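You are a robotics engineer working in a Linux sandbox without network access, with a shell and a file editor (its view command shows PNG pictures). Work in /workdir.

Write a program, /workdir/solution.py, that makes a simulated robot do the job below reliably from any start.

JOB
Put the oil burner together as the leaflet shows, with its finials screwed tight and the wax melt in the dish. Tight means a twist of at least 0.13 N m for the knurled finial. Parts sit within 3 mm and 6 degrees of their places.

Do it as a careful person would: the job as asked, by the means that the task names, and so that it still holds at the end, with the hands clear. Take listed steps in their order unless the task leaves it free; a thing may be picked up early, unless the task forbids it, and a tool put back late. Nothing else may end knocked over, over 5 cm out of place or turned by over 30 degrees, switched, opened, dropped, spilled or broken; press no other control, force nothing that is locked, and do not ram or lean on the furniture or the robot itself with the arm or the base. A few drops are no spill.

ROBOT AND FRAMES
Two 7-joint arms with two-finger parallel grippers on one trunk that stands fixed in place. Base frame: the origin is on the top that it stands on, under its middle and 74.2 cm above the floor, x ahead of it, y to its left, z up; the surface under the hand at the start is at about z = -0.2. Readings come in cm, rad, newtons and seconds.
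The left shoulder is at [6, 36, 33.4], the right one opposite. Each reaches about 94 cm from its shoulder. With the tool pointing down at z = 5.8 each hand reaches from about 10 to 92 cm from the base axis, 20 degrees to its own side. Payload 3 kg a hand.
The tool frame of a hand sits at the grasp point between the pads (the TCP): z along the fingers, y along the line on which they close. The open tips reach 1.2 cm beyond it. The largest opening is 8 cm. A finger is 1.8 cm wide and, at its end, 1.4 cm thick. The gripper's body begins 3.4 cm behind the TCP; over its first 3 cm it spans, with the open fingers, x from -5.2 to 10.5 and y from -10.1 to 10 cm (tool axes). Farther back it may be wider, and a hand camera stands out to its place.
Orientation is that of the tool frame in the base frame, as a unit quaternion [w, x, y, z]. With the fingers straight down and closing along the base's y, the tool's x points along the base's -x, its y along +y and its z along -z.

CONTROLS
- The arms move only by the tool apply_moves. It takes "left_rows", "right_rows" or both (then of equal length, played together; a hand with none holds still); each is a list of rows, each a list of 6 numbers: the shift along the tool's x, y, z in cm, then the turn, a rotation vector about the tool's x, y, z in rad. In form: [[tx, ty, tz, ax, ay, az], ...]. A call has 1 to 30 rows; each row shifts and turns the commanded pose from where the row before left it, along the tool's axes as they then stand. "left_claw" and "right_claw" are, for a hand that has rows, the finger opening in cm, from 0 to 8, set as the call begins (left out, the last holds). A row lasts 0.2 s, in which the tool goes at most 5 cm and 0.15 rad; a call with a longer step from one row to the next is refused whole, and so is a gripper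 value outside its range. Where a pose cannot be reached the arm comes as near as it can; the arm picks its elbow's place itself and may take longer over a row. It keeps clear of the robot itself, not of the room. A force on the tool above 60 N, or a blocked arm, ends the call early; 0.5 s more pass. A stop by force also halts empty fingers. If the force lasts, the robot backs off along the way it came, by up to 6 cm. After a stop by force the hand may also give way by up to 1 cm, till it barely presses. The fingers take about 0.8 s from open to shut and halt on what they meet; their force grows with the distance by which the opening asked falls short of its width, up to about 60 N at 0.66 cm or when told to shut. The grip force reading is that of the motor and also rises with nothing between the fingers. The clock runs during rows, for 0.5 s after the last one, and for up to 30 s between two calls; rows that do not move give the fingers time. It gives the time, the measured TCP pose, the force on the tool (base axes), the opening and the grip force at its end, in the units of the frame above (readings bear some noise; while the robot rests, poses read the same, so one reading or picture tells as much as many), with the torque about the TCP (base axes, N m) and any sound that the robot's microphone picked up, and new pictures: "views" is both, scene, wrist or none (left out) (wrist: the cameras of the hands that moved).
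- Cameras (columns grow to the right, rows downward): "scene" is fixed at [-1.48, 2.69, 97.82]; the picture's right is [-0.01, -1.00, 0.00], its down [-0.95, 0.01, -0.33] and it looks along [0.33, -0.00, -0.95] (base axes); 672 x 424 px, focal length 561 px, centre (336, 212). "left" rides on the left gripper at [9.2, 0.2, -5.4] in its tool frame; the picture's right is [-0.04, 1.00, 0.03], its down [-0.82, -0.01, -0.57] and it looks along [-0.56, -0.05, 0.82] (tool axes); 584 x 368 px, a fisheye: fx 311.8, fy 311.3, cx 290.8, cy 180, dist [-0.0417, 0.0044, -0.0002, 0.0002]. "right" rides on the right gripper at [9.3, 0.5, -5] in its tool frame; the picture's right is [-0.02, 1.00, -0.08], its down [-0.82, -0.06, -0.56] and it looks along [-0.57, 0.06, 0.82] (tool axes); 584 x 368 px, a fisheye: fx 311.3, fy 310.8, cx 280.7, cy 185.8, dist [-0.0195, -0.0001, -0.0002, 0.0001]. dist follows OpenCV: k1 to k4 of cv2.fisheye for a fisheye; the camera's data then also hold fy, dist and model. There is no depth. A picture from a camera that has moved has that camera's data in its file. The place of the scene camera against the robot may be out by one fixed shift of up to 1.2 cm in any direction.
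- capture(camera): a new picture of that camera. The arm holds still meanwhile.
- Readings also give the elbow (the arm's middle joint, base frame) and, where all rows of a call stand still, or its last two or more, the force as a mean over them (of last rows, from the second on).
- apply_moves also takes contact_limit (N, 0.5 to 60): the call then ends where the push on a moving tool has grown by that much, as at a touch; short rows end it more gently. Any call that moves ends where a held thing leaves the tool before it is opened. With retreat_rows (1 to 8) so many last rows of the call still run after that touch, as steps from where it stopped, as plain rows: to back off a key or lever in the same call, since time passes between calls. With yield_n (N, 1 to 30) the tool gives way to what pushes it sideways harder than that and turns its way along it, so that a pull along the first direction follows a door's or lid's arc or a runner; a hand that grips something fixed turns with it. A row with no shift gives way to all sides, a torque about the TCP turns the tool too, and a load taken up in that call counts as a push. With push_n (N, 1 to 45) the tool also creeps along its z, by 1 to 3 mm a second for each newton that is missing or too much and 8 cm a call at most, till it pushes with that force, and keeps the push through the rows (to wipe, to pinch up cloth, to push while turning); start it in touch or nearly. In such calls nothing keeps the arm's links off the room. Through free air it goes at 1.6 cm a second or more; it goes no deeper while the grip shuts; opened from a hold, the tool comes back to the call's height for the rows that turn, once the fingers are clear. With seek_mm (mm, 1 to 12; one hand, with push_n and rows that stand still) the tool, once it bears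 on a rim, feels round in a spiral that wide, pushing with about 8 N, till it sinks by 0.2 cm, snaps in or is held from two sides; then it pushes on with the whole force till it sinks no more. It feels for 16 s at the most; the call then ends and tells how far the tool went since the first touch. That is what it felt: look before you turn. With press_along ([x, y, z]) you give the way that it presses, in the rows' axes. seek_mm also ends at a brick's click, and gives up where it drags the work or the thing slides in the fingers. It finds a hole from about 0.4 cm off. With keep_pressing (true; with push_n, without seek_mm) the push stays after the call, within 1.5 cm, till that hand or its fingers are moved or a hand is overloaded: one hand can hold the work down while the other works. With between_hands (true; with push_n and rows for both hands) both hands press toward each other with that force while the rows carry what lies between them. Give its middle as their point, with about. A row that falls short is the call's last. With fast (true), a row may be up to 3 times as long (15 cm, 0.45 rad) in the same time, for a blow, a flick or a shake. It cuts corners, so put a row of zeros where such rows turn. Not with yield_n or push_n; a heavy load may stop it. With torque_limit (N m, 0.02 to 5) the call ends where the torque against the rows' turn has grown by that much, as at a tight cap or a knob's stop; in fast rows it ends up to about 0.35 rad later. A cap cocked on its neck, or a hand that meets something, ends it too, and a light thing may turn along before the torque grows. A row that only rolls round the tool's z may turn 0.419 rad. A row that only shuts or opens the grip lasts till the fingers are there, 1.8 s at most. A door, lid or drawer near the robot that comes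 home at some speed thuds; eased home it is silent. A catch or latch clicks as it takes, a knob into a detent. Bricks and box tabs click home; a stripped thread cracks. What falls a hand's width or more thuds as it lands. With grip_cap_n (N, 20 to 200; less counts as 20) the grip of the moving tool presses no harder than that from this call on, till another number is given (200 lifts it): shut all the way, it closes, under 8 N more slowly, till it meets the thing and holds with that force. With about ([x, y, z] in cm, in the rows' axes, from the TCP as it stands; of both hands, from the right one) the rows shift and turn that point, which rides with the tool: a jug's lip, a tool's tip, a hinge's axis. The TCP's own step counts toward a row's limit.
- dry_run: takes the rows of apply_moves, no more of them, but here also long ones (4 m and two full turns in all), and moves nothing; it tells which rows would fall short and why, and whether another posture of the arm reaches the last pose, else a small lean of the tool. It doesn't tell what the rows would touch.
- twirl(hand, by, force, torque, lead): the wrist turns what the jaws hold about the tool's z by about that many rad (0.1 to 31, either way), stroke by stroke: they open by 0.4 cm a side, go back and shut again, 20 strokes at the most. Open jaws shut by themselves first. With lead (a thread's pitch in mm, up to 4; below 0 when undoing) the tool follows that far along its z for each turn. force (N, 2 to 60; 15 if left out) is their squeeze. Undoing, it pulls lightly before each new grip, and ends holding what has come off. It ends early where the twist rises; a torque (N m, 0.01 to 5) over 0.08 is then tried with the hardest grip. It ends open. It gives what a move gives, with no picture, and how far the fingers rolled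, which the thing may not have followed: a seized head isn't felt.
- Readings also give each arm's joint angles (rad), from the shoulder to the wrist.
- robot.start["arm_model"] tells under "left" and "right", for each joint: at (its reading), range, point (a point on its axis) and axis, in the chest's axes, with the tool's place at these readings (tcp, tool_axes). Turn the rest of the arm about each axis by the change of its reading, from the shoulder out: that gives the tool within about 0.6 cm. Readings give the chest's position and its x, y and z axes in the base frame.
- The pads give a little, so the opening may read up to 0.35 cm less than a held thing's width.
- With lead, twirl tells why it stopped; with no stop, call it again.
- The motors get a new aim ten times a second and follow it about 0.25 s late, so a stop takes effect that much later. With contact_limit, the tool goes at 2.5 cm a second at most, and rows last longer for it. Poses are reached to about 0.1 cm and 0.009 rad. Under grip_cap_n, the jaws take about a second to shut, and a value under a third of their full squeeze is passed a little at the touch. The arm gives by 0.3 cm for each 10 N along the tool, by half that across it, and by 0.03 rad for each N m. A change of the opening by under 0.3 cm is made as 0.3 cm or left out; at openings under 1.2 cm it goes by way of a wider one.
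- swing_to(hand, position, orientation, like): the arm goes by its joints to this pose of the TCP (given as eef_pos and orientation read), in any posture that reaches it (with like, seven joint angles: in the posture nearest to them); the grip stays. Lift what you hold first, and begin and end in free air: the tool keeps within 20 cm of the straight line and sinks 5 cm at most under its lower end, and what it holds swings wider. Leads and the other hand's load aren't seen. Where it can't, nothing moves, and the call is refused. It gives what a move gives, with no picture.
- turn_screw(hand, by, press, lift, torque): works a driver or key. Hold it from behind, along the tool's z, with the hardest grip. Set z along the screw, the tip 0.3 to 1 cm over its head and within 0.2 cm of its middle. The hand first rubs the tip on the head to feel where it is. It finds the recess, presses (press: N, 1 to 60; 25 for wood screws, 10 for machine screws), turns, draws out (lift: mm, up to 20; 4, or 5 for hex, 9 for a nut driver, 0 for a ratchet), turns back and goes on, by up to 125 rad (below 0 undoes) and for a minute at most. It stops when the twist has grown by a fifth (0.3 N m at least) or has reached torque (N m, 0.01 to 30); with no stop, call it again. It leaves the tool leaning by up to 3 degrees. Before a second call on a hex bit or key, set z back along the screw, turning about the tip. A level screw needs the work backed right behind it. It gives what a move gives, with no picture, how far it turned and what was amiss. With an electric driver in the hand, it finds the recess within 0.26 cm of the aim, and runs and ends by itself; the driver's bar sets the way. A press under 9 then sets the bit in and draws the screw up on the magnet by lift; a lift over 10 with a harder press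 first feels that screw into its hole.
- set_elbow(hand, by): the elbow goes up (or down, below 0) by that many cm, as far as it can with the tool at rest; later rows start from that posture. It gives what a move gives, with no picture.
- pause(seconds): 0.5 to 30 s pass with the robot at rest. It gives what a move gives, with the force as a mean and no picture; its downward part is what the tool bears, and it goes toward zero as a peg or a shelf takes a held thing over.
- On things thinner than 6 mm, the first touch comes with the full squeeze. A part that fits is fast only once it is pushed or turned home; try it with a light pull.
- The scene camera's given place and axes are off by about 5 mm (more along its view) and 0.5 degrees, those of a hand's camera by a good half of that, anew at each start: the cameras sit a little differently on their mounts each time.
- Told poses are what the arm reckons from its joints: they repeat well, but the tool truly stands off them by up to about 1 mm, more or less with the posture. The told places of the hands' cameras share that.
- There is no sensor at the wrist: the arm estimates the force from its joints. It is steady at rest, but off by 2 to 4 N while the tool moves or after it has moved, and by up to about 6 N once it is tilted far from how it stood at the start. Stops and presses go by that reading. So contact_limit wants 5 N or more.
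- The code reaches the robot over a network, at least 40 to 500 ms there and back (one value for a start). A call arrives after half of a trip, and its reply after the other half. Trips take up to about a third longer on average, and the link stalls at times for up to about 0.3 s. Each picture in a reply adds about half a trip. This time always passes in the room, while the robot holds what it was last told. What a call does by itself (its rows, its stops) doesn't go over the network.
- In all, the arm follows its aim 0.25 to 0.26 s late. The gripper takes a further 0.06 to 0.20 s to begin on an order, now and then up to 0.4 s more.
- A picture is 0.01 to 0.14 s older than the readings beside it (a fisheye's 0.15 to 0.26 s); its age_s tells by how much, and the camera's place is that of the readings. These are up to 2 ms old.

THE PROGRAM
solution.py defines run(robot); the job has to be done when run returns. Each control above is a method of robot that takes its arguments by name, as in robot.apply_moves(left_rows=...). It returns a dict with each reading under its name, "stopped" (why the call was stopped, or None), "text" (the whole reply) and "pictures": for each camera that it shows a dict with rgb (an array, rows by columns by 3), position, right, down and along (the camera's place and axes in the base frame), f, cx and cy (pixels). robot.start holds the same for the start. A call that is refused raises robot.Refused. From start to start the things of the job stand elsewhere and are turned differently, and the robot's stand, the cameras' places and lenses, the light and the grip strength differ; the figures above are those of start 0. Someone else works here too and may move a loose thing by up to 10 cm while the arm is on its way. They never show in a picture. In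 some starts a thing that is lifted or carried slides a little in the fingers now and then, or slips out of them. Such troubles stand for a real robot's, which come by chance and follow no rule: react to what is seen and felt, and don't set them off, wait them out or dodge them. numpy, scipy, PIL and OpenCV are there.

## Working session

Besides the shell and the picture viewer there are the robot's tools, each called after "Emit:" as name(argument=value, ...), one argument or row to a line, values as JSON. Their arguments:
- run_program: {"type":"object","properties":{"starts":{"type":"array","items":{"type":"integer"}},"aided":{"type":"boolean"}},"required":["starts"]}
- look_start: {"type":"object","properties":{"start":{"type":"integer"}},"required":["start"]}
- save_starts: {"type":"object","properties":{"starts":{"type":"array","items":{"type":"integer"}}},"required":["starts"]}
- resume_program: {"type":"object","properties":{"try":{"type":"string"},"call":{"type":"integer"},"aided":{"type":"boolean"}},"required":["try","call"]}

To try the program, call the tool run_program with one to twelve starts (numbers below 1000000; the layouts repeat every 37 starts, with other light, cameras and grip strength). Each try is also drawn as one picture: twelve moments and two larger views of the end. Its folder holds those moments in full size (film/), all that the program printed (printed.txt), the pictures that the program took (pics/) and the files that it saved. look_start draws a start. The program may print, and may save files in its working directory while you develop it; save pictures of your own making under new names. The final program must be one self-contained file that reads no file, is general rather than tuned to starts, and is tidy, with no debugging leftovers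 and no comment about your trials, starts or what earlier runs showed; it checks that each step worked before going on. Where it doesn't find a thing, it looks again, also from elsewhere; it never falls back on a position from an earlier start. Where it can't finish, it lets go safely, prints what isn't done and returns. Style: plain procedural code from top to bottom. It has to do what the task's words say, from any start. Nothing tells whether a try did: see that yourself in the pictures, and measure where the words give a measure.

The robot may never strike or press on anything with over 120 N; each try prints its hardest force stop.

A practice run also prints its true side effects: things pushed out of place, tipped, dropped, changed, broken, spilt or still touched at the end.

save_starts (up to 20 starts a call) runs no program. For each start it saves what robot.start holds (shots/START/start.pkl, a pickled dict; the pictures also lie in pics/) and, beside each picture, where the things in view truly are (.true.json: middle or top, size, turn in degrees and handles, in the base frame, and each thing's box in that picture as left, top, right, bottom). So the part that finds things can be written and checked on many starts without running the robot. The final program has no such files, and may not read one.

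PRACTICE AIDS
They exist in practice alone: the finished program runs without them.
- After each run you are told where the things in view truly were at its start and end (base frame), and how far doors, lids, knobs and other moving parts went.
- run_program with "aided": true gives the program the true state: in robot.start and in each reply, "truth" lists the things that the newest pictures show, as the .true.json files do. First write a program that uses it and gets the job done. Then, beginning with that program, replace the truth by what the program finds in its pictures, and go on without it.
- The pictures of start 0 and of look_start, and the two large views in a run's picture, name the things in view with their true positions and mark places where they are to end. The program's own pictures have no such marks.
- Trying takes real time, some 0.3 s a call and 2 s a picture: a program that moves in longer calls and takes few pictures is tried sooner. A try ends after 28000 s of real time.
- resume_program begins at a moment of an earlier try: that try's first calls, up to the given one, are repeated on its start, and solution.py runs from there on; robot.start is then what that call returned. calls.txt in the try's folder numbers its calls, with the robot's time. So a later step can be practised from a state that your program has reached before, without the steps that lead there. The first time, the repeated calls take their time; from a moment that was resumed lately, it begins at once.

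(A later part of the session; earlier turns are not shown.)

```bash
cd /workdir && ls src dev && wc -l src/* && cat dev/build.sh
```

```text
dev:
build.sh
calib.pkl
cam0.py
data.py
dry.py
e1.py
e2.py
e3.py
e4.py
e4h.py
e5.py
e6.py
e7.py
e8.py
ed.py
fit0.py
fit1.py
fitdry.py
hooks.py
k.py
kin0.py
lg.sh
lib0.py
load.py
mont.py
prep.py
rj.py
sol.py
t1.py
t10.py
t11.py
t12.py
t13.py
t14.py
t2.py
t3.py
t4.py
t5.py
t6.py
t7.py
t8.py
t9.py
top.py
truth.py
x.py
x0.npy
x1.py

src:
a_head.py
b_geom.py
c_view.py
d_fit.py
e_find.py
f_room.py
g_arm.py
h_move.py
i_plan.py
j_task.py
   70 src/a_head.py
   62 src/b_geom.py
   68 src/c_view.py
  197 src/d_fit.py
  160 src/e_find.py
  150 src/f_room.py
   67 src/g_arm.py
  177 src/h_move.py
  154 src/i_plan.py
  446 src/j_task.py
 1551 total
#!/bin/bash
cd /workdir; if [ "$1" = final ]; then cat src/[a-z]_*.py > solution.py; else cat src/[a-z]_*.py dev/hooks.py > solution.py; fi
python3 -c "import ast;ast.parse(open('solution.py').read())"; wc -l solution.py
```

```bash
cd /workdir && cat src/a_head.py src/b_geom.py src/h_move.py
```

```text
"""Put the oil burner together with the right arm and its hand camera.

Lengths are in cm and, unless a name says otherwise, in the base frame.
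A part's own frame sits in the middle of its foot, with z along its axis.
"""
from contextlib import suppress
from types import SimpleNamespace as Record

import cv2
import numpy as np
from scipy import ndimage
from scipy.optimize import least_squares
from scipy.spatial.transform import Rotation

X, Y, Z = np.eye(3)

# Nominal sizes; the common scale of the kit is measured on its base.
BOARD_HALF, BOARD_THICK, BOARD_AHEAD = np.array([12.5, 29.8]), 0.85, 3.37
PLATE_HALF, PLATE_THICK = 6.0, 1.5
GALLERY_RADIUS, GALLERY_HEIGHT, GALLERY_WIRE = 2.77, 0.35, 0.2
ROD_CIRCLE, ROD_RADIUS, ROD_HEIGHT = 4.53, 0.27, 8.56
LUG_RADIUS, HOLE_RADIUS, RAIL_HEIGHT, FERRULE = 1.06, 0.385, 1.0, 0.58
LEAFLET_HALF, LEAFLET_HEIGHT, LEAFLET_LEAN, LEAFLET_PLAN = 21.0, 26.5, np.radians(27), -12.7

# The hand in the tool frame: palm, back block, camera, camera stalk and flange.
PAD_TIP, WRIST_BEHIND = 1.2, 21.0
HAND_BODY = [[(-1.85, -10.1, -10), (1.85, 10.1, -3.4)], [(-5.3, -1.8, -10), (-1.8, 1.8, -5.6)],
             [(7, -2.4, -11), (10.8, 2.6, -6)], [(0, -1.6, -12), (9, 1.6, -9.2)], [(-5, -5, -17), (5, 5, -10)]]
BOX_POINTS = np.array([(x, y, z) for x in (-1, 1) for y in (-1, 0, 1) for z in (-1, 1)])
GRIP_FORCE = 25
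HOVER = 6.5

# A part's body is a cylinder of this radius from low to high; top and bore are the radii of its upper rim.
# The pads take it at the height hold. Its colour lies about hue, from the saturation vivid on.
FIELDS = "radius top bore low high height hold hue vivid count".split()
KINDS = {name: Record(**dict(zip(FIELDS, values))) for name, values in {
    "cup":       (2.10, 2.09, 1.89, 0.95, 1.70, 1.70, 1.40, -70, 0.50, 1),
    "tea light": (1.78, 1.77, 0.00, 0.00, 1.60, 1.60, 1.50, 14, 0.22, 1),
    "shield":    (2.53, 2.53, 2.27, 0.00, 5.30, 5.30, 4.10, None, 0.20, 1),
    "column":    (0.74, 0.77, 0.32, 0.00, 7.20, 7.20, 5.70, (-42, -70), 0.30, 3),
    "ring":      (3.62, 3.62, 2.38, 0.00, 0.40, 0.40, 0.05, -72, 0.45, 1),
    "finial":    (0.98, 0.88, 0.00, 0.00, 1.20, 2.13, 0.90, -70, 0.55, 3),
    "dish":      (2.78, 2.77, 2.47, 0.85, 2.03, 2.03, 1.60, 172, 0.25, 1),
    "melt":      (1.51, 1.39, 0.00, 0.00, 1.77, 1.77, 1.55, 61, 0.35, 1),
}.items()}

# Pitches of the hand, in degrees, with which each part can be set on its seat. Between the rods the hand
# has to lean a little toward the camera's side.
PITCHES = {"cup": [-10], "tea light": [-10], "shield": [-10], "column": range(-30, 31, 5), "ring": [0],
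           "finial": range(-20, 21, 5), "dish": [-10, 0], "melt": [-10, 0, 10]}

# The leaflet's steps: the part, its rod (None in the middle), and the heights over the plate at which its
# foot first meets something and at which it is home.
STEPS = ([("cup", None, 0.55, 0.0), ("tea light", None, 1.7, 1.1), ("shield", None, 2.7, 0.0)]
         + [("column", rod, ROD_HEIGHT, 0.0) for rod in range(3)] + [("ring", None, ROD_HEIGHT, 7.2)]
         + [("finial", rod, ROD_HEIGHT, 7.6) for rod in range(3)]
         + [("dish", None, 7.6, 6.95), ("melt", None, 9.0, 8.1)])
HOME_WITHIN = 0.25
THREAD, LEAD = 0.5, 0.1  # how far a finial runs down its rod, in all and in one turn
TWISTS = (0.27, 0.27, 0.27, 0.22, 0.22, 0.18)  # N m, all over what the job asks for; the later ones for pads that slip

SURE = 0.42  # the rating from which a sighting counts
TABLE_AREA = (3, -56), (60, 50)
LEFT_PARK = [0.44, -0.3, -1.15, 2.1, -0.28, 1.2, 0.0]  # joint angles
SURVEYS = [[(47, -10, 0), (47, -38, 0), (27, -38, 0), (27, -10, 0), (27, 20, 0), (47, 20, 0)],
           [(38, 22, 20), (22, 4, 40), (26, -20, 40), (36, -42, -30), (46, -26, -20), (42, 4, -20)]]


class Setback(Exception):
    """A step went wrong and has to be taken up afresh."""


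# ---------------------------------------------------------------- geometry

def unit(v):
    return v / np.maximum(np.linalg.norm(v, axis=-1, keepdims=True), 1e-9)


def flat(v):
    """Horizontal length."""
    return np.hypot(v[..., 0], v[..., 1])


def turn(vector):
    return Rotation.from_rotvec(vector).as_matrix()


def turn_of(matrix):
    return Rotation.from_matrix(matrix).as_rotvec()


def spin(axis, angle):
    return turn(np.multiply.outer(angle, axis))


def heading(angle):
    return np.stack([np.cos(angle), np.sin(angle), np.zeros_like(angle)], -1)


def around(count):
    return heading(np.arange(count) * 2 * np.pi / count)


def grid(*axes):
    return np.stack(np.meshgrid(*axes, indexing="ij"), -1).astype(float)


def down(yaw, pitch=0.0):
    """Tool axes with the fingers down; a positive pitch (degrees) raises the camera."""
    return spin(Z, np.radians(yaw)) @ np.diag([-1.0, 1.0, -1.0]) @ spin(Y, np.radians(pitch))


def yaw_of(R):
    """The yaw of tool axes in degrees, counted so that it does not wrap within the wrist's range."""
    return (np.degrees(np.arctan2(-R[0, 1], R[1, 1])) + 100) % 360 - 100


def tilt(axes):
    """Degrees by which the z axis leans."""
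    return np.degrees(np.arccos(np.clip(axes[2, 2], -1, 1)))


def changed(record, **fields):
    return Record(**{**vars(record), **fields})


def to_world(thing, points):
    return thing.p + thing.scale * np.asarray(points) @ thing.R.T


def to_local(thing, points):
    return (points - thing.p) @ thing.R / thing.scale


# ---------------------------------------------------------------- moving

def pose(job, hand="right"):
    w, x, y, z = job.now[hand + "_orientation"]
    return np.array(job.now[hand + "_eef_pos"], float), Rotation.from_quat([x, y, z, w]).as_matrix()


def noted(job, reply):
    job.now = {**job.now, **reply}
    job.aim = pose(job)
    return reply


def play(job, rows, **options):
    """Run the rows; gives why they were stopped, or None."""
    for first in range(0, len(rows), 30):
        batch = np.array(rows[first:first + 30], float)
        p, R = job.aim
        for row in batch:
            p, R = p + R @ row[:3], R @ turn(row[3:])
        stopped = noted(job, job.robot.apply_moves(right_rows=batch.tolist(), **options))["stopped"]
        if not stopped and miss(job, p, R) < 0.25:
            # Rows count from the commanded pose, round which the measured one scatters from move to move.
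            (now_p, now_R), share = pose(job), 0.3 * batch.any()
            job.aim = p + share * (now_p - p), R @ turn(share * turn_of(R.T @ now_R))
        if job.held is not None and ("left the tool" in str(stopped) or not holds(job, job.held)):
            name, job.held = job.held.name, None
            raise Setback(f"the {name} slipped out of the fingers")
        if stopped:
            return stopped
    return None


def falls_short(job, rows):
    return "fall short" in job.robot.dry_run(right_rows=np.array(rows[:30]).tolist())["text"]


def swing(job, hand, p, R, joints):
    x, y, z, w = Rotation.from_matrix(R).as_quat().tolist()
    noted(job, job.robot.swing_to(hand=hand, position=p.tolist(), orientation=[w, x, y, z], like=joints))


def holds(job, part):
    return -0.6 < job.now["right_finger_gap"] - 2 * part.radius * part.scale < 0.6


def set_gap(job, gap, force=GRIP_FORCE):
    play(job, [np.zeros(6)], right_claw=float(min(gap, 8)), grip_cap_n=force)


def rows_through(poses, stride=4.5):
    """Rows along straight lines from each of these poses to the next."""
    rows = []
    for (p, R), (end_p, end_R) in zip(poses, poses[1:]):
        vector = turn_of(R.T @ end_R)
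        count = int(max(np.linalg.norm(end_p - p) / stride, np.linalg.norm(vector) / 0.14)) + 1
        rows += [np.r_[(end_p - p) @ R @ turn(vector * i / count), vector] / count for i in range(count)]
    return rows


def slide(job, p, R, stride=2.0, **options):
    """Move the tool along a straight line; gives why it was stopped, or None."""
    return play(job, rows_through([job.aim, (p, R)], stride), **options)


def miss(job, p, R):
    """How far the tool is from this pose, a turn counted as it shows 5 cm from the grasp point."""
    now_p, now_R = pose(job)
    return max(np.linalg.norm(now_p - p), 5 * np.linalg.norm(turn_of(now_R.T @ R)))


def settle(job, p, R, stride=2.0, **options):
    """Go to a pose close by, as exactly as the joints allow."""
    for _ in range(3):
        stopped = slide(job, p, R, stride, **options)
        if miss(job, p, R) < 0.1:
            return
        stride = min(stride, 0.15)
    if miss(job, p, R) > 0.25:
        raise Setback("the hand met something on its way" if stopped else "the arm did not reach its pose")


def sweep(arm, joints, end_joints):
    """Joint angles and tool poses, a row apart, on the straight way through joint space."""
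    path = np.linspace(joints, end_joints, 200)
    places, axes = forward(arm, path)[:2]
    turns = np.linalg.norm(turn_of(axes[:-1].transpose(0, 2, 1) @ axes[1:]), axis=1)
    effort = np.cumsum(np.maximum(np.linalg.norm(np.diff(places, axis=0), axis=1) / 4, turns / 0.12))
    marks = np.linspace(0, effort[-1], int(effort[-1]) + 2)[1:-1]
    return [(path[i], places[i], axes[i]) for i in np.searchsorted(effort, marks) + 1]


def path_through(job, stops):
    """The way through these poses, or None if one of them is out of reach. Steep legs of it are straight."""
    arm, joints, path = job.arms["right"], job.now["right_joint angles"], []
    here_p, here_R = pose(job)
    unrolled = posture(arm, here_p, here_R @ spin(Z, -joints[6]))
    if unrolled is not None:
        joints = np.r_[unrolled[:6], unrolled[6] + joints[6]]
    for p, R in stops:
        end_joints = posture(arm, p, R)
        if end_joints is None:
            return None
        if flat(p - here_p) < abs(p[2] - here_p[2]) and np.linalg.norm(R - here_R) < 0.2:
            path += list(zip(np.linspace(joints, end_joints, 6), np.linspace(here_p, p, 6), [R] * 6))[1:-1]
        else:
            path += sweep(arm, joints, end_joints)
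        path.append((end_joints, p, R))
        joints, here_p, here_R = path[-1]
    return path


def rows_along(job, path):
    return rows_through([job.aim] + [(p, R) for _, p, R in path])


def follow(job, path):
    if play(job, rows_along(job, path)):
        raise Setback("the arm was stopped on its way")


def raised(job, p, R, height):
    """The pose drawn back up to this height, and out from the shoulder to where the arm reaches it at ease."""
    arm = job.arms["right"]
    back = unit(Z - R[:, 2])
    p = p + back * max(height - p[2], 0) / back[2]
    for place in p + np.outer(range(0, 25, 3), unit((p - arm.point[0]) * [1, 1, 0])):
        joints = posture(arm, place, R)
        if joints is not None and joints[3] < 2.97:
            return place, R
    return p, R


def clear_path(job, p, R):
    """The lowest way to this pose that keeps clear of everything known."""
    here, gap = pose(job), job.now["right_finger_gap"]
    near = obstacles(job, (here[0] + p) / 2, flat(here[0] - p) / 2 + 35)
    ends = min(clearance(job, near, *here, gap, job.held), clearance(job, near, p, R, gap, job.held),
               arm_clearance(job, near, job.now["right_joint angles"]))
    best, most = None, min(0.5, ends - 0.5)
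    for height in (0, 16, 21, 27, 35, 42):
        stops = [raised(job, *end, height) for end in (here, (p, R)) if end[0][2] < height - 1]
        path = path_through(job, stops + [(p, R)])
        if path is None:
            continue
        room = min([clearance(job, near, *step[1:], gap, job.held) for step in path]
                   + [arm_clearance(job, near, [step[0] for step in path])])
        if room > most and falls_short(job, rows_along(job, path)):
            room = min(room - 2, 0.6)
        if room > most + (0 if best is None else 0.3):
            best, most = path, room
        if best is not None and most > min(2.5, ends - 0.3):
            break
    if best is None:
        raise Setback("there is no clear way for the arm")
    return best


def travel(job, p, R):
    path = clear_path(job, p, R)
    follow(job, path)
    elbows = forward(job.arms["right"], [path[-1][0], job.now["right_joint angles"]])[2][:, 3, 2]
    if elbows[0] > elbows[1] + 1.5:
        noted(job, job.robot.set_elbow(hand="right", by=float(elbows[0] - elbows[1])))
    if miss(job, p, R) > 0.8:
        swing(job, "right", p, R, path[-1][0].tolist())
    if miss(job, p, R) > 0.8:
        raise Setback("the arm did not reach its pose")


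def look(job):
    """A picture from the hand camera, taken at rest."""
    play(job, [np.zeros(6)], views="wrist")
    view = make_view(job.now["pictures"]["right"], *pose(job), job.now["right_finger_gap"])
    return masked(aimed(view, job.mount))
```

```bash
cd /workdir && cat src/j_task.py
```

```text
# ---------------------------------------------------------------- getting to know the table

def clear_the_stage(job):
    """Lift both hands over everything, and park the left arm out of the way."""
    (park_p,), (park_R,) = forward(job.arms["left"], LEFT_PARK)[:2]
    p, R = pose(job, "left")
    rows = rows_through([(p, R), (np.r_[p[:2], 38], R), (park_p, park_R)])
    noted(job, job.robot.apply_moves(left_rows=np.array(rows).tolist()))
    with suppress(job.robot.Refused):
        swing(job, "left", park_p, park_R, LEFT_PARK)
    p, R = pose(job)
    slide(job, np.r_[p[:2], 38], R)


def survey(job):
    """Pictures of the whole table, each time from other places than the time before."""
    views = []
    for x, y, yaw in SURVEYS[job.surveys % len(SURVEYS)]:
        stop = np.array([x, y, 34.0]), down(yaw, 25)
        if job.room is None:
            follow(job, path_through(job, [stop]))
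        else:
            travel(job, *stop)
        if job.now["right_finger_gap"] < 7.5:
            set_gap(job, 8)
        views.append(look(job))
    job.surveys += 1
    return views


def find_base(job):
    """Find the base, measure it and the camera's mount from close by, and take stock of the parts."""
    views = []
    while job.base is None:
        if job.surveys >= len(SURVEYS):
            raise Setback("the work board is not to be seen")
        views += survey(job)
        job.white = median_tint(views, grid(np.arange(7, 14), np.arange(-20, 21), 0))
        job.base = find_board(views, job.white)
    cloth = to_world(job.base, grid(np.arange(-7, 14), np.r_[-27:-9, 9:27], -PLATE_THICK))
    job.green = median_tint(views, cloth) - job.white
    job.eye = views[0].told_eye
    for stops in ([], [(0, 25), (60, -15), (120, 20), (180, 0), (-40, -5)]):
        for yaw, pitch in stops:
            travel(job, *plan_look(job, job.base.p + 3 * Z, line_of_sight(yaw, 32 - pitch), 20))
            views.append(look(job))
        job.base, job.mount = calibrate([aimed(view, np.zeros(6)) for view in views], job.base)
        views = [masked(aimed(view, job.mount)) for view in views]
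        take_stock(job, views)
    if edge_share(views, job.base) < 0.5:
        raise Setback("the burner's base is not to be made out")


def is_new(job, part, but=None):
    """Whether this sighting is good, and of something other than the parts that are known."""
    points = to_world(part, np.outer([0.2, 0.5, 0.8], part.height * Z))
    return part.rating > SURE and all(outside_by(other, points).min() > 0.2
                                      for other in job.loose + job.fitted if other is not but)


def take_stock(job, views):
    """Find the loose parts, and map what else stands on the table."""
    job.leaflet = find_leaflet(job, [view for view in views if view.eye[2] > 35])
    cells, filled = find_clutter(job, views)
    tall = cells[filled & (cells[..., 2] > 12)]
    job.loose = []
    for name in sorted(KINDS, key=lambda name: (name == "shield", -KINDS[name].radius)):
        tinted = [coloured(job, view, name) for view in views]
        for fallen in (False, True):
            for part in search(job, tinted, name, *TABLE_AREA, fallen) if missing(job, name) else []:
                middle = middle_of(part)
                on_clutter = name == "shield" and part.rating < 0.55 and (flat(tall - middle) < 2).any()
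                if missing(job, name) and not on_clutter:
                    part = refine(job, tinted, part.rest, True)
                    job.loose += [part] if is_new(job, part) else []
    job.room = np.vstack([robot_balls(job), leaflet_balls(job.leaflet), clutter_balls(cells, filled, job.loose)])


def missing(job, name):
    return KINDS[name].count - sum(part.name == name for part in job.loose + job.fitted)


def past(view, parts):
    """The view without the pixels that these parts cover."""
    clear = view.clear.copy()
    for part in parts:
        cv2.fillConvexPoly(clear, cv2.convexHull(trace(view, part)[1].astype(np.int32)), 0)
    return changed(view, clear=clear)


def follow_base(job, views):
    """Move the base, and all that is on the board, to where these views show it."""
    views, old = [past(view, job.fitted) for view in views], job.base
    span, fits = (0, -0.5, 0.5, -1, 1), []
    for shift in grid(span, span, 0).reshape(-1, 3):
        fit, _ = fit_edges(views, changed(old, p=old.p + shift), [0.1, 0.1, 0, 0, 0, 0.01, 0], (7, 4, 2, 2))
        fits.append(changed(fit, edges=edge_share(views, fit) - 0.12 * flat(fit.p - old.p)))
        if fits[0].edges > 0.8:
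            break
    base = max(fits, key=lambda fit: fit.edges)
    if base.edges > 0.45:
        on_board = [part for part in job.loose if part.p[2] > old.p[2] - (PLATE_THICK + 0.3) * old.scale]
        for part in job.fitted + on_board:
            part.p = to_world(base, to_local(old, part.p))
        job.base = base


# ---------------------------------------------------------------- picking up

def sight(job, view, part):
    """The part as this view shows it, where it was or else nearby; None if it is gone."""
    still, _ = fit_edges([view], snap_to_colour([view], part, 0.45), [0.2, 0.2, 0, 0, 0, 0.1, 0], (5, 3, 2))
    still = rated([view], still)
    if still.rating > 0.55:
        return still
    middle = middle_of(part)
    for fallen in (False, True):
        for found in search(job, [view], part.name, middle - 12, middle + 12, fallen):
            if found.rating > still.rating + 0.1 and is_new(job, found, but=part):
                return found
    return still if is_new(job, still, but=part) else None


def close_in(job, part):
    """Look at the part from two sides, ending right over it; gives the grasp that fits what is seen last."""
    views, like = [], None
    for _ in range(7):
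        grasp = plan_grasp(job, part, like)
        if grasp is not None and len(views) > 1 and miss(job, *grasp.poses[-1]) < 1:
            return grasp
        if grasp is not None and views:
            travel(job, *grasp.poses[-1])
            like = grasp.poses[-1][1]
        else:
            yaw = yaw_of(pose(job)[1] if grasp is None else grasp.poses[0][1])
            side = 60 if yaw_of(pose(job)[1]) >= yaw else -60
            travel(job, *plan_look(job, middle_of(part), line_of_sight(yaw + side, 35)))
        if abs(job.now["right_finger_gap"] - opening_for(part)) > 0.3:
            set_gap(job, opening_for(part))
        view = coloured(job, look(job), part.name)
        seen = sight(job, view, part)
        if seen is None:
            job.loose = [other for other in job.loose if other is not part]
            raise Setback(f"the {part.name} is no longer where it was")
        shift = (middle_of(seen) - middle_of(part)) * [1, 1, 0]
        views = (views if flat(shift) < 0.5 else []) + [view]
        rest = changed(seen.rest, p=seen.rest.p + (middle_of(seen) - middle_of(seen.rest)) * [1, 1, 0])
        vars(part).update(vars(refine(job, views, rest, True)))
    raise Setback(f"there is no grasp of the {part.name}")


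def draw_back(job):
    """Take the hand out of the work: straight up over the burner, elsewhere back along its fingers."""
    p, R = job.aim
    if flat(p - job.base.p) < 7:
        hangs = 2 if job.held is None else job.held.p[2] + 1.5
        goal = np.r_[p[:2], max(p[2], to_world(job.base, ROD_HEIGHT * Z)[2] + 1.5 + hangs)]
        return slide(job, goal, R, 0.5, contact_limit=20)
    return slide(job, p - 5 * R[:, 2], R) if p[2] < floor_height(job, p) + 9 else None


def pick_up(job, part, grasp):
    p, R = grasp.poses[0]
    if falls_short(job, rows_through([job.aim, (p, R)], 2)):
        raise Setback(f"the arm does not reach the {part.name} this way")
    settle(job, p - (part.height - part.hold + 1) * R[:, 2], R, 0.5, contact_limit=8)
    settle(job, p, R, 0.25, contact_limit=8)
    held = in_hand(grasp.part, *pose(job))
    set_gap(job, 0)
    if not holds(job, part):
        raise Setback(f"the fingers missed the {part.name}")
    job.loose = [other for other in job.loose if other is not part]
    job.held = changed(held, p=held.p - to_world(held, held.hold * Z) * Y)
    if slide(job, p + 1.5 * Z, R, 0.5, contact_limit=15) or draw_back(job):
        raise Setback(f"the {part.name} does not come free")


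def easiest(job, name):
    """The loose part of this kind with the best grasp."""
    parts = [part for part in job.loose if part.name == name]
    if len(parts) > 1:
        parts.sort(key=lambda part: getattr(plan_grasp(job, part), "cost", np.inf))
    return parts[0]


# ---------------------------------------------------------------- putting down

def check_grip(job):
    """See how the part sits in the fingers by now; gives the view past it."""
    view, held = coloured(job, look(job), job.held.name), job.held
    own = changed(view, eye=(view.eye - view.p) @ view.R, axes=view.axes @ view.R)
    spread = [0.2, 0.03, 0.2, 0, 0.1, 0.1 * (held.name == "ring"), 0]
    touch = to_world(held, held.hold * Z)
    fits = []
    for aside, slid, swung in grid((0, -0.4, 0.4), (0, -0.4, 0.4, 0.8, 1.2), (0, -0.2, 0.2)).reshape(-1, 3):
        guess = changed(held, p=touch + spin(Y, swung) @ (held.p - touch) + [aside, 0, slid], R=spin(Y, swung) @ held.R)
        fit, _ = fit_edges([own], guess, spread, (8, 5, 3, 2))
        fits.append(changed(fit, edges=edge_share([own], fit) - 0.1 * np.linalg.norm(fit.p - held.p)))
        if fits[0].edges > 0.6:
            break
    fit = max(fits, key=lambda fit: fit.edges)
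    has_slid = np.linalg.norm(fit.p - held.p) > 0.12 and fit.edges > edge_share([own], held) + 0.08
    if fit.edges > 0.3 and (has_slid or held.name in ("ring", "column")):
        job.held = fit
    return past(view, [in_world(job.held, view.p, view.R)])


def lower(job, height, mouth):
    """Lower the tool by feel to this height, slowly at the height mouth; gives by how much it stays above.

    A part that only rubs is sent on for as long as it gets any farther.
    """
    above = pose(job)[0][2] - height
    for limit in (6, 7, 8, 9, 10):
        for goal, stride in ((max(mouth - 0.6, height + 0.6), 0.12), (height + 0.6, 0.3), (height - 0.5, 0.12)):
            p, R = job.aim
            if p[2] > goal + 0.3 and slide(job, np.r_[p[:2], goal], R, stride, contact_limit=limit):
                break
        before, above = above, pose(job)[0][2] - height
        if above < HOME_WITHIN or above > before - 0.15:
            break
    return above


def let_go(job, back):
    """Open the fingers and draw the hand back by this shift; gives the part where it was left."""
    p, R = job.aim
    held, job.held = job.held, None
    set_gap(job, 2 * held.radius * held.scale + 0.6)
    slide(job, p + 2 * unit(back), R, 0.7)
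    slide(job, p + back, R)
    return in_world(held, p, R)


def set_aside(job):
    """Put the held part on a free spot of the board, upright if the grasp allows, to take it again from there."""
    tips_at = np.degrees(np.arctan2(2 * job.held.radius, job.held.height))
    leans = [lean for lean in range(-35, 36, 5) if abs(lean) < 0.85 * tips_at] + [-90, 90, -120, 120, 180]
    release = plan_release(job, free_spots(job, job.held), leans)
    travel(job, *release.poses[1])
    check_grip(job)
    p, R = plan_release(job, [release.seat], leans, like=release.poses[0][1]).poses[0]
    slide(job, p + Z, R, 0.5, contact_limit=8)
    lower(job, p[2], p[2])
    part = let_go(job, -HOVER * R[:, 2])
    if tilt(part.R) < 45:
        part = changed(part, p=release.seat.p, R=part.R if part.name == "ring" else np.eye(3))
    else:
        job.failed.append((p, R))
    job.loose.append(changed(part, rest=part))


def seat_of(job, step):
    """The step's part as it stands when it is home."""
    name, rod, _, home = step
    place = np.zeros(3) if rod is None else ROD_CIRCLE * around(3)[rod]
    return changed(make_part(name, to_world(job.base, place + home * Z), job.base.R, job.base.scale), cost=0.0)


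def put_home(job, step):
    """Bring the held part over its seat, lower it by feel and let go of it."""
    name, _, meets, home = step
    scale = job.base.scale
    over = (ROD_HEIGHT + (3 if name in ("dish", "melt") else 1.8) - home) * scale
    mouth = (meets - home) * scale
    short = THREAD * (name == "finial")

    def release_pose(like):
        return plan_release(job, [seat_of(job, step)], like=like).poses[0]

    p, R = release_pose(None)
    travel(job, p + over * Z, R)
    for _ in range(3):
        follow_base(job, [check_grip(job)])
        p, R = release_pose(R)
        if pose(job)[0][2] > p[2] + mouth + 4:
            settle(job, p + over * Z, R)
            settle(job, p + (mouth + 1) * Z, R, 0.5, contact_limit=8)
            check_grip(job)
            p, R = release_pose(R)
        settle(job, p + (mouth + 0.35) * Z, R, 0.4, contact_limit=8)
        above = lower(job, p[2] + short, p[2] + mouth)
        if above > max(HOME_WITHIN, mouth - short - 0.3):
            play(job, [np.zeros(6)] * 2, push_n=8, seek_mm=3, press_along=(-R[2]).tolist())
            above = lower(job, p[2] + short, p[2] + mouth)
        if abs(above) < HOME_WITHIN:
            let_go(job, max(over, HOVER) * Z)
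            return
        slide(job, np.r_[job.aim[0][:2], p[2] + mouth + 1.2], R, 0.7)
    raise Setback(f"the {name} does not go home")


def see_seat(job, step, proud=0.0):
    """The step's part as it is seen at or about its seat, or None. Seated, it stands at most this proud of home."""
    views = []
    for again in range(3):
        seat = seat_of(job, step)
        view = None if again else look(job)
        if again or np.linalg.norm(pixels(view, middle_of(seat)) - view.centre) > 100 or view.eye[2] > 32:
            yaw = yaw_of(pose(job)[1])
            travel(job, *plan_look(job, middle_of(seat), line_of_sight(yaw + (60 if yaw < 100 else -120), 30)))
            view = look(job)
        views.append(coloured(job, view, seat.name))
        follow_base(job, views)
        seat = seat_of(job, step)
        guess = changed(seat, p=seat.p + 0.7 * proud * Z)
        fit = rated(views, fit_edges(views, guess, [0.06, 0.06, 0.3] + [0.03] * 3 + [0], (5, 3, 2, 2))[0])
        off = middle_of(fit) - middle_of(seat)
        if fit.edges > 0.4 and np.linalg.norm(off - np.clip(off[2], 0, proud) * Z) < HOME_WITHIN and tilt(fit.R) < 5:
            return changed(seat, seated=True, seen=fit)
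    guesses = [snap_to_colour(views, changed(seat, p=seat.p + up * Z), 1.5) for up in (0, 0.5, 1.0)]
    fit = max((refine(job, views, guess, True) for guess in guesses), key=lambda fit: fit.rating)
    return changed(fit, seated=False) if fit.rating > SURE else None


def roll_to(job, angle, **options):
    """Roll the wrist to this joint angle, following the thread; gives the angle that it went."""
    before = job.now["right_joint angles"][6]
    count = int(abs(angle - before) / 0.4) + 1
    play(job, [np.array([0, 0, LEAD / (2 * np.pi), 0, 0, 1]) * (angle - before) / count] * count, **options)
    return job.now["right_joint angles"][6] - before


def screw_down(job, step):
    """Run the finial down its rod in long strokes of the wrist with a light grip, then tighten it."""
    width = 2 * KINDS["finial"].radius * job.base.scale
    first, last = job.arms["right"].range[6] + [0.35, -0.35]
    p, R = seat_of(job, step).p + (PAD_TIP + 0.4) * Z, down(yaw_of(pose(job)[1]))
    travel(job, p + 3 * Z, R)
    set_gap(job, width + 0.9)
    settle(job, p, R, 0.4, contact_limit=8)
    turned = 0.0
    for _ in range(12):
        roll_to(job, first)
        settle(job, p, down(yaw_of(pose(job)[1])))
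        set_gap(job, 0, force=20)
        if abs(job.now["right_finger_gap"] - width) > 0.4:
            raise Setback("the finial is not on its rod")
        stroke = roll_to(job, last, torque_limit=0.35)
        turned += stroke
        set_gap(job, width + 0.9)
        if stroke < 1 or turned > 1.1 * 2 * np.pi * THREAD * job.base.scale / LEAD:
            break
    for twist in TWISTS:
        roll_to(job, first + 1.5)
        settle(job, p, down(yaw_of(pose(job)[1])))
        set_gap(job, width + 0.9, force=200)
        reply = noted(job, job.robot.twirl(hand="right", by=2, force=15, torque=twist, lead=10 * LEAD))
        if "rose to the torque" in reply["text"]:
            slide(job, p + HOVER * Z, job.aim[1], 1.5)
            return
    raise Setback("the finial does not come tight")


# ---------------------------------------------------------------- the job

def back_out(job):
    """After a setback: draw the hand back, and set down what it still holds."""
    if job.held is None and job.now["right_finger_force"] > 5:
        set_gap(job, job.now["right_finger_gap"] + 0.9)
    draw_back(job)
    if job.held is not None:
        set_aside(job)


def fetch(job, name):
    """Take a part of this kind; gives whether the hand now holds it in a way that suits its seat."""
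    if not any(part.name == name for part in job.loose):
        take_stock(job, survey(job))
        return False
    part, job.next = job.next or easiest(job, name), None
    grasp = close_in(job, part)
    pick_up(job, part, grasp)
    if not grasp.direct:
        set_aside(job)
        job.next = job.loose[-1]
    return grasp.direct


def try_step(job, step):
    """One go at a step; gives whether its part is home."""
    name = step[0]
    if not job.carried:
        job.carried = fetch(job, name)
        if not job.carried:
            return False
        put_home(job, step)
    part = see_seat(job, step, THREAD * (name == "finial")) if missing(job, name) else None
    if name == "finial" and part is not None and part.seated:
        screw_down(job, step)
        part = see_seat(job, step)
        if part is None or not part.seated:
            raise Setback("the finial is not down on the ring")
    job.carried = False
    if part is None:
        return False
    (job.fitted if part.seated else job.loose).append(part)
    job.next = None if part.seated else part
    return part.seated


def do_step(job, step):
    job.failed, set_back = [], False
    for _ in range(12):
        try:
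            if set_back:
                back_out(job)
            set_back = False
            if try_step(job, step):
                return
        except (Setback, job.robot.Refused) as trouble:
            print(f"{step[0]}: {trouble}")
            job.failed.append(job.chosen)
            set_back = True
    raise Setback(f"the {step[0]} could not be fitted")


def leave(job):
    """End with empty fingers, well over the work."""
    try:
        back_out(job)
    except (Setback, job.robot.Refused) as trouble:
        print(trouble)
    if job.held is not None:
        lower(job, floor_height(job, pose(job)[0]), 0)
        let_go(job, HOVER * Z)
    slide(job, *raised(job, *pose(job), 28))


def run(robot):
    job = Record(robot=robot, now={}, arms={hand: load_arm(robot.start, hand) for hand in ("left", "right")},
                 mount=np.zeros(6), surveys=0, base=None, room=None, loose=[], fitted=[], held=None,
                 next=None, carried=False, failed=[])
    noted(job, robot.start)
    try:
        clear_the_stage(job)
        find_base(job)
        for step in STEPS:
            do_step(job, step)
            job.base.bare = False
    except (Setback, robot.Refused) as trouble:
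        print(f"Stopped: {trouble}. Not done: " + ", ".join(step[0] for step in STEPS[len(job.fitted):]))
    if job.room is not None:
        leave(job)
```

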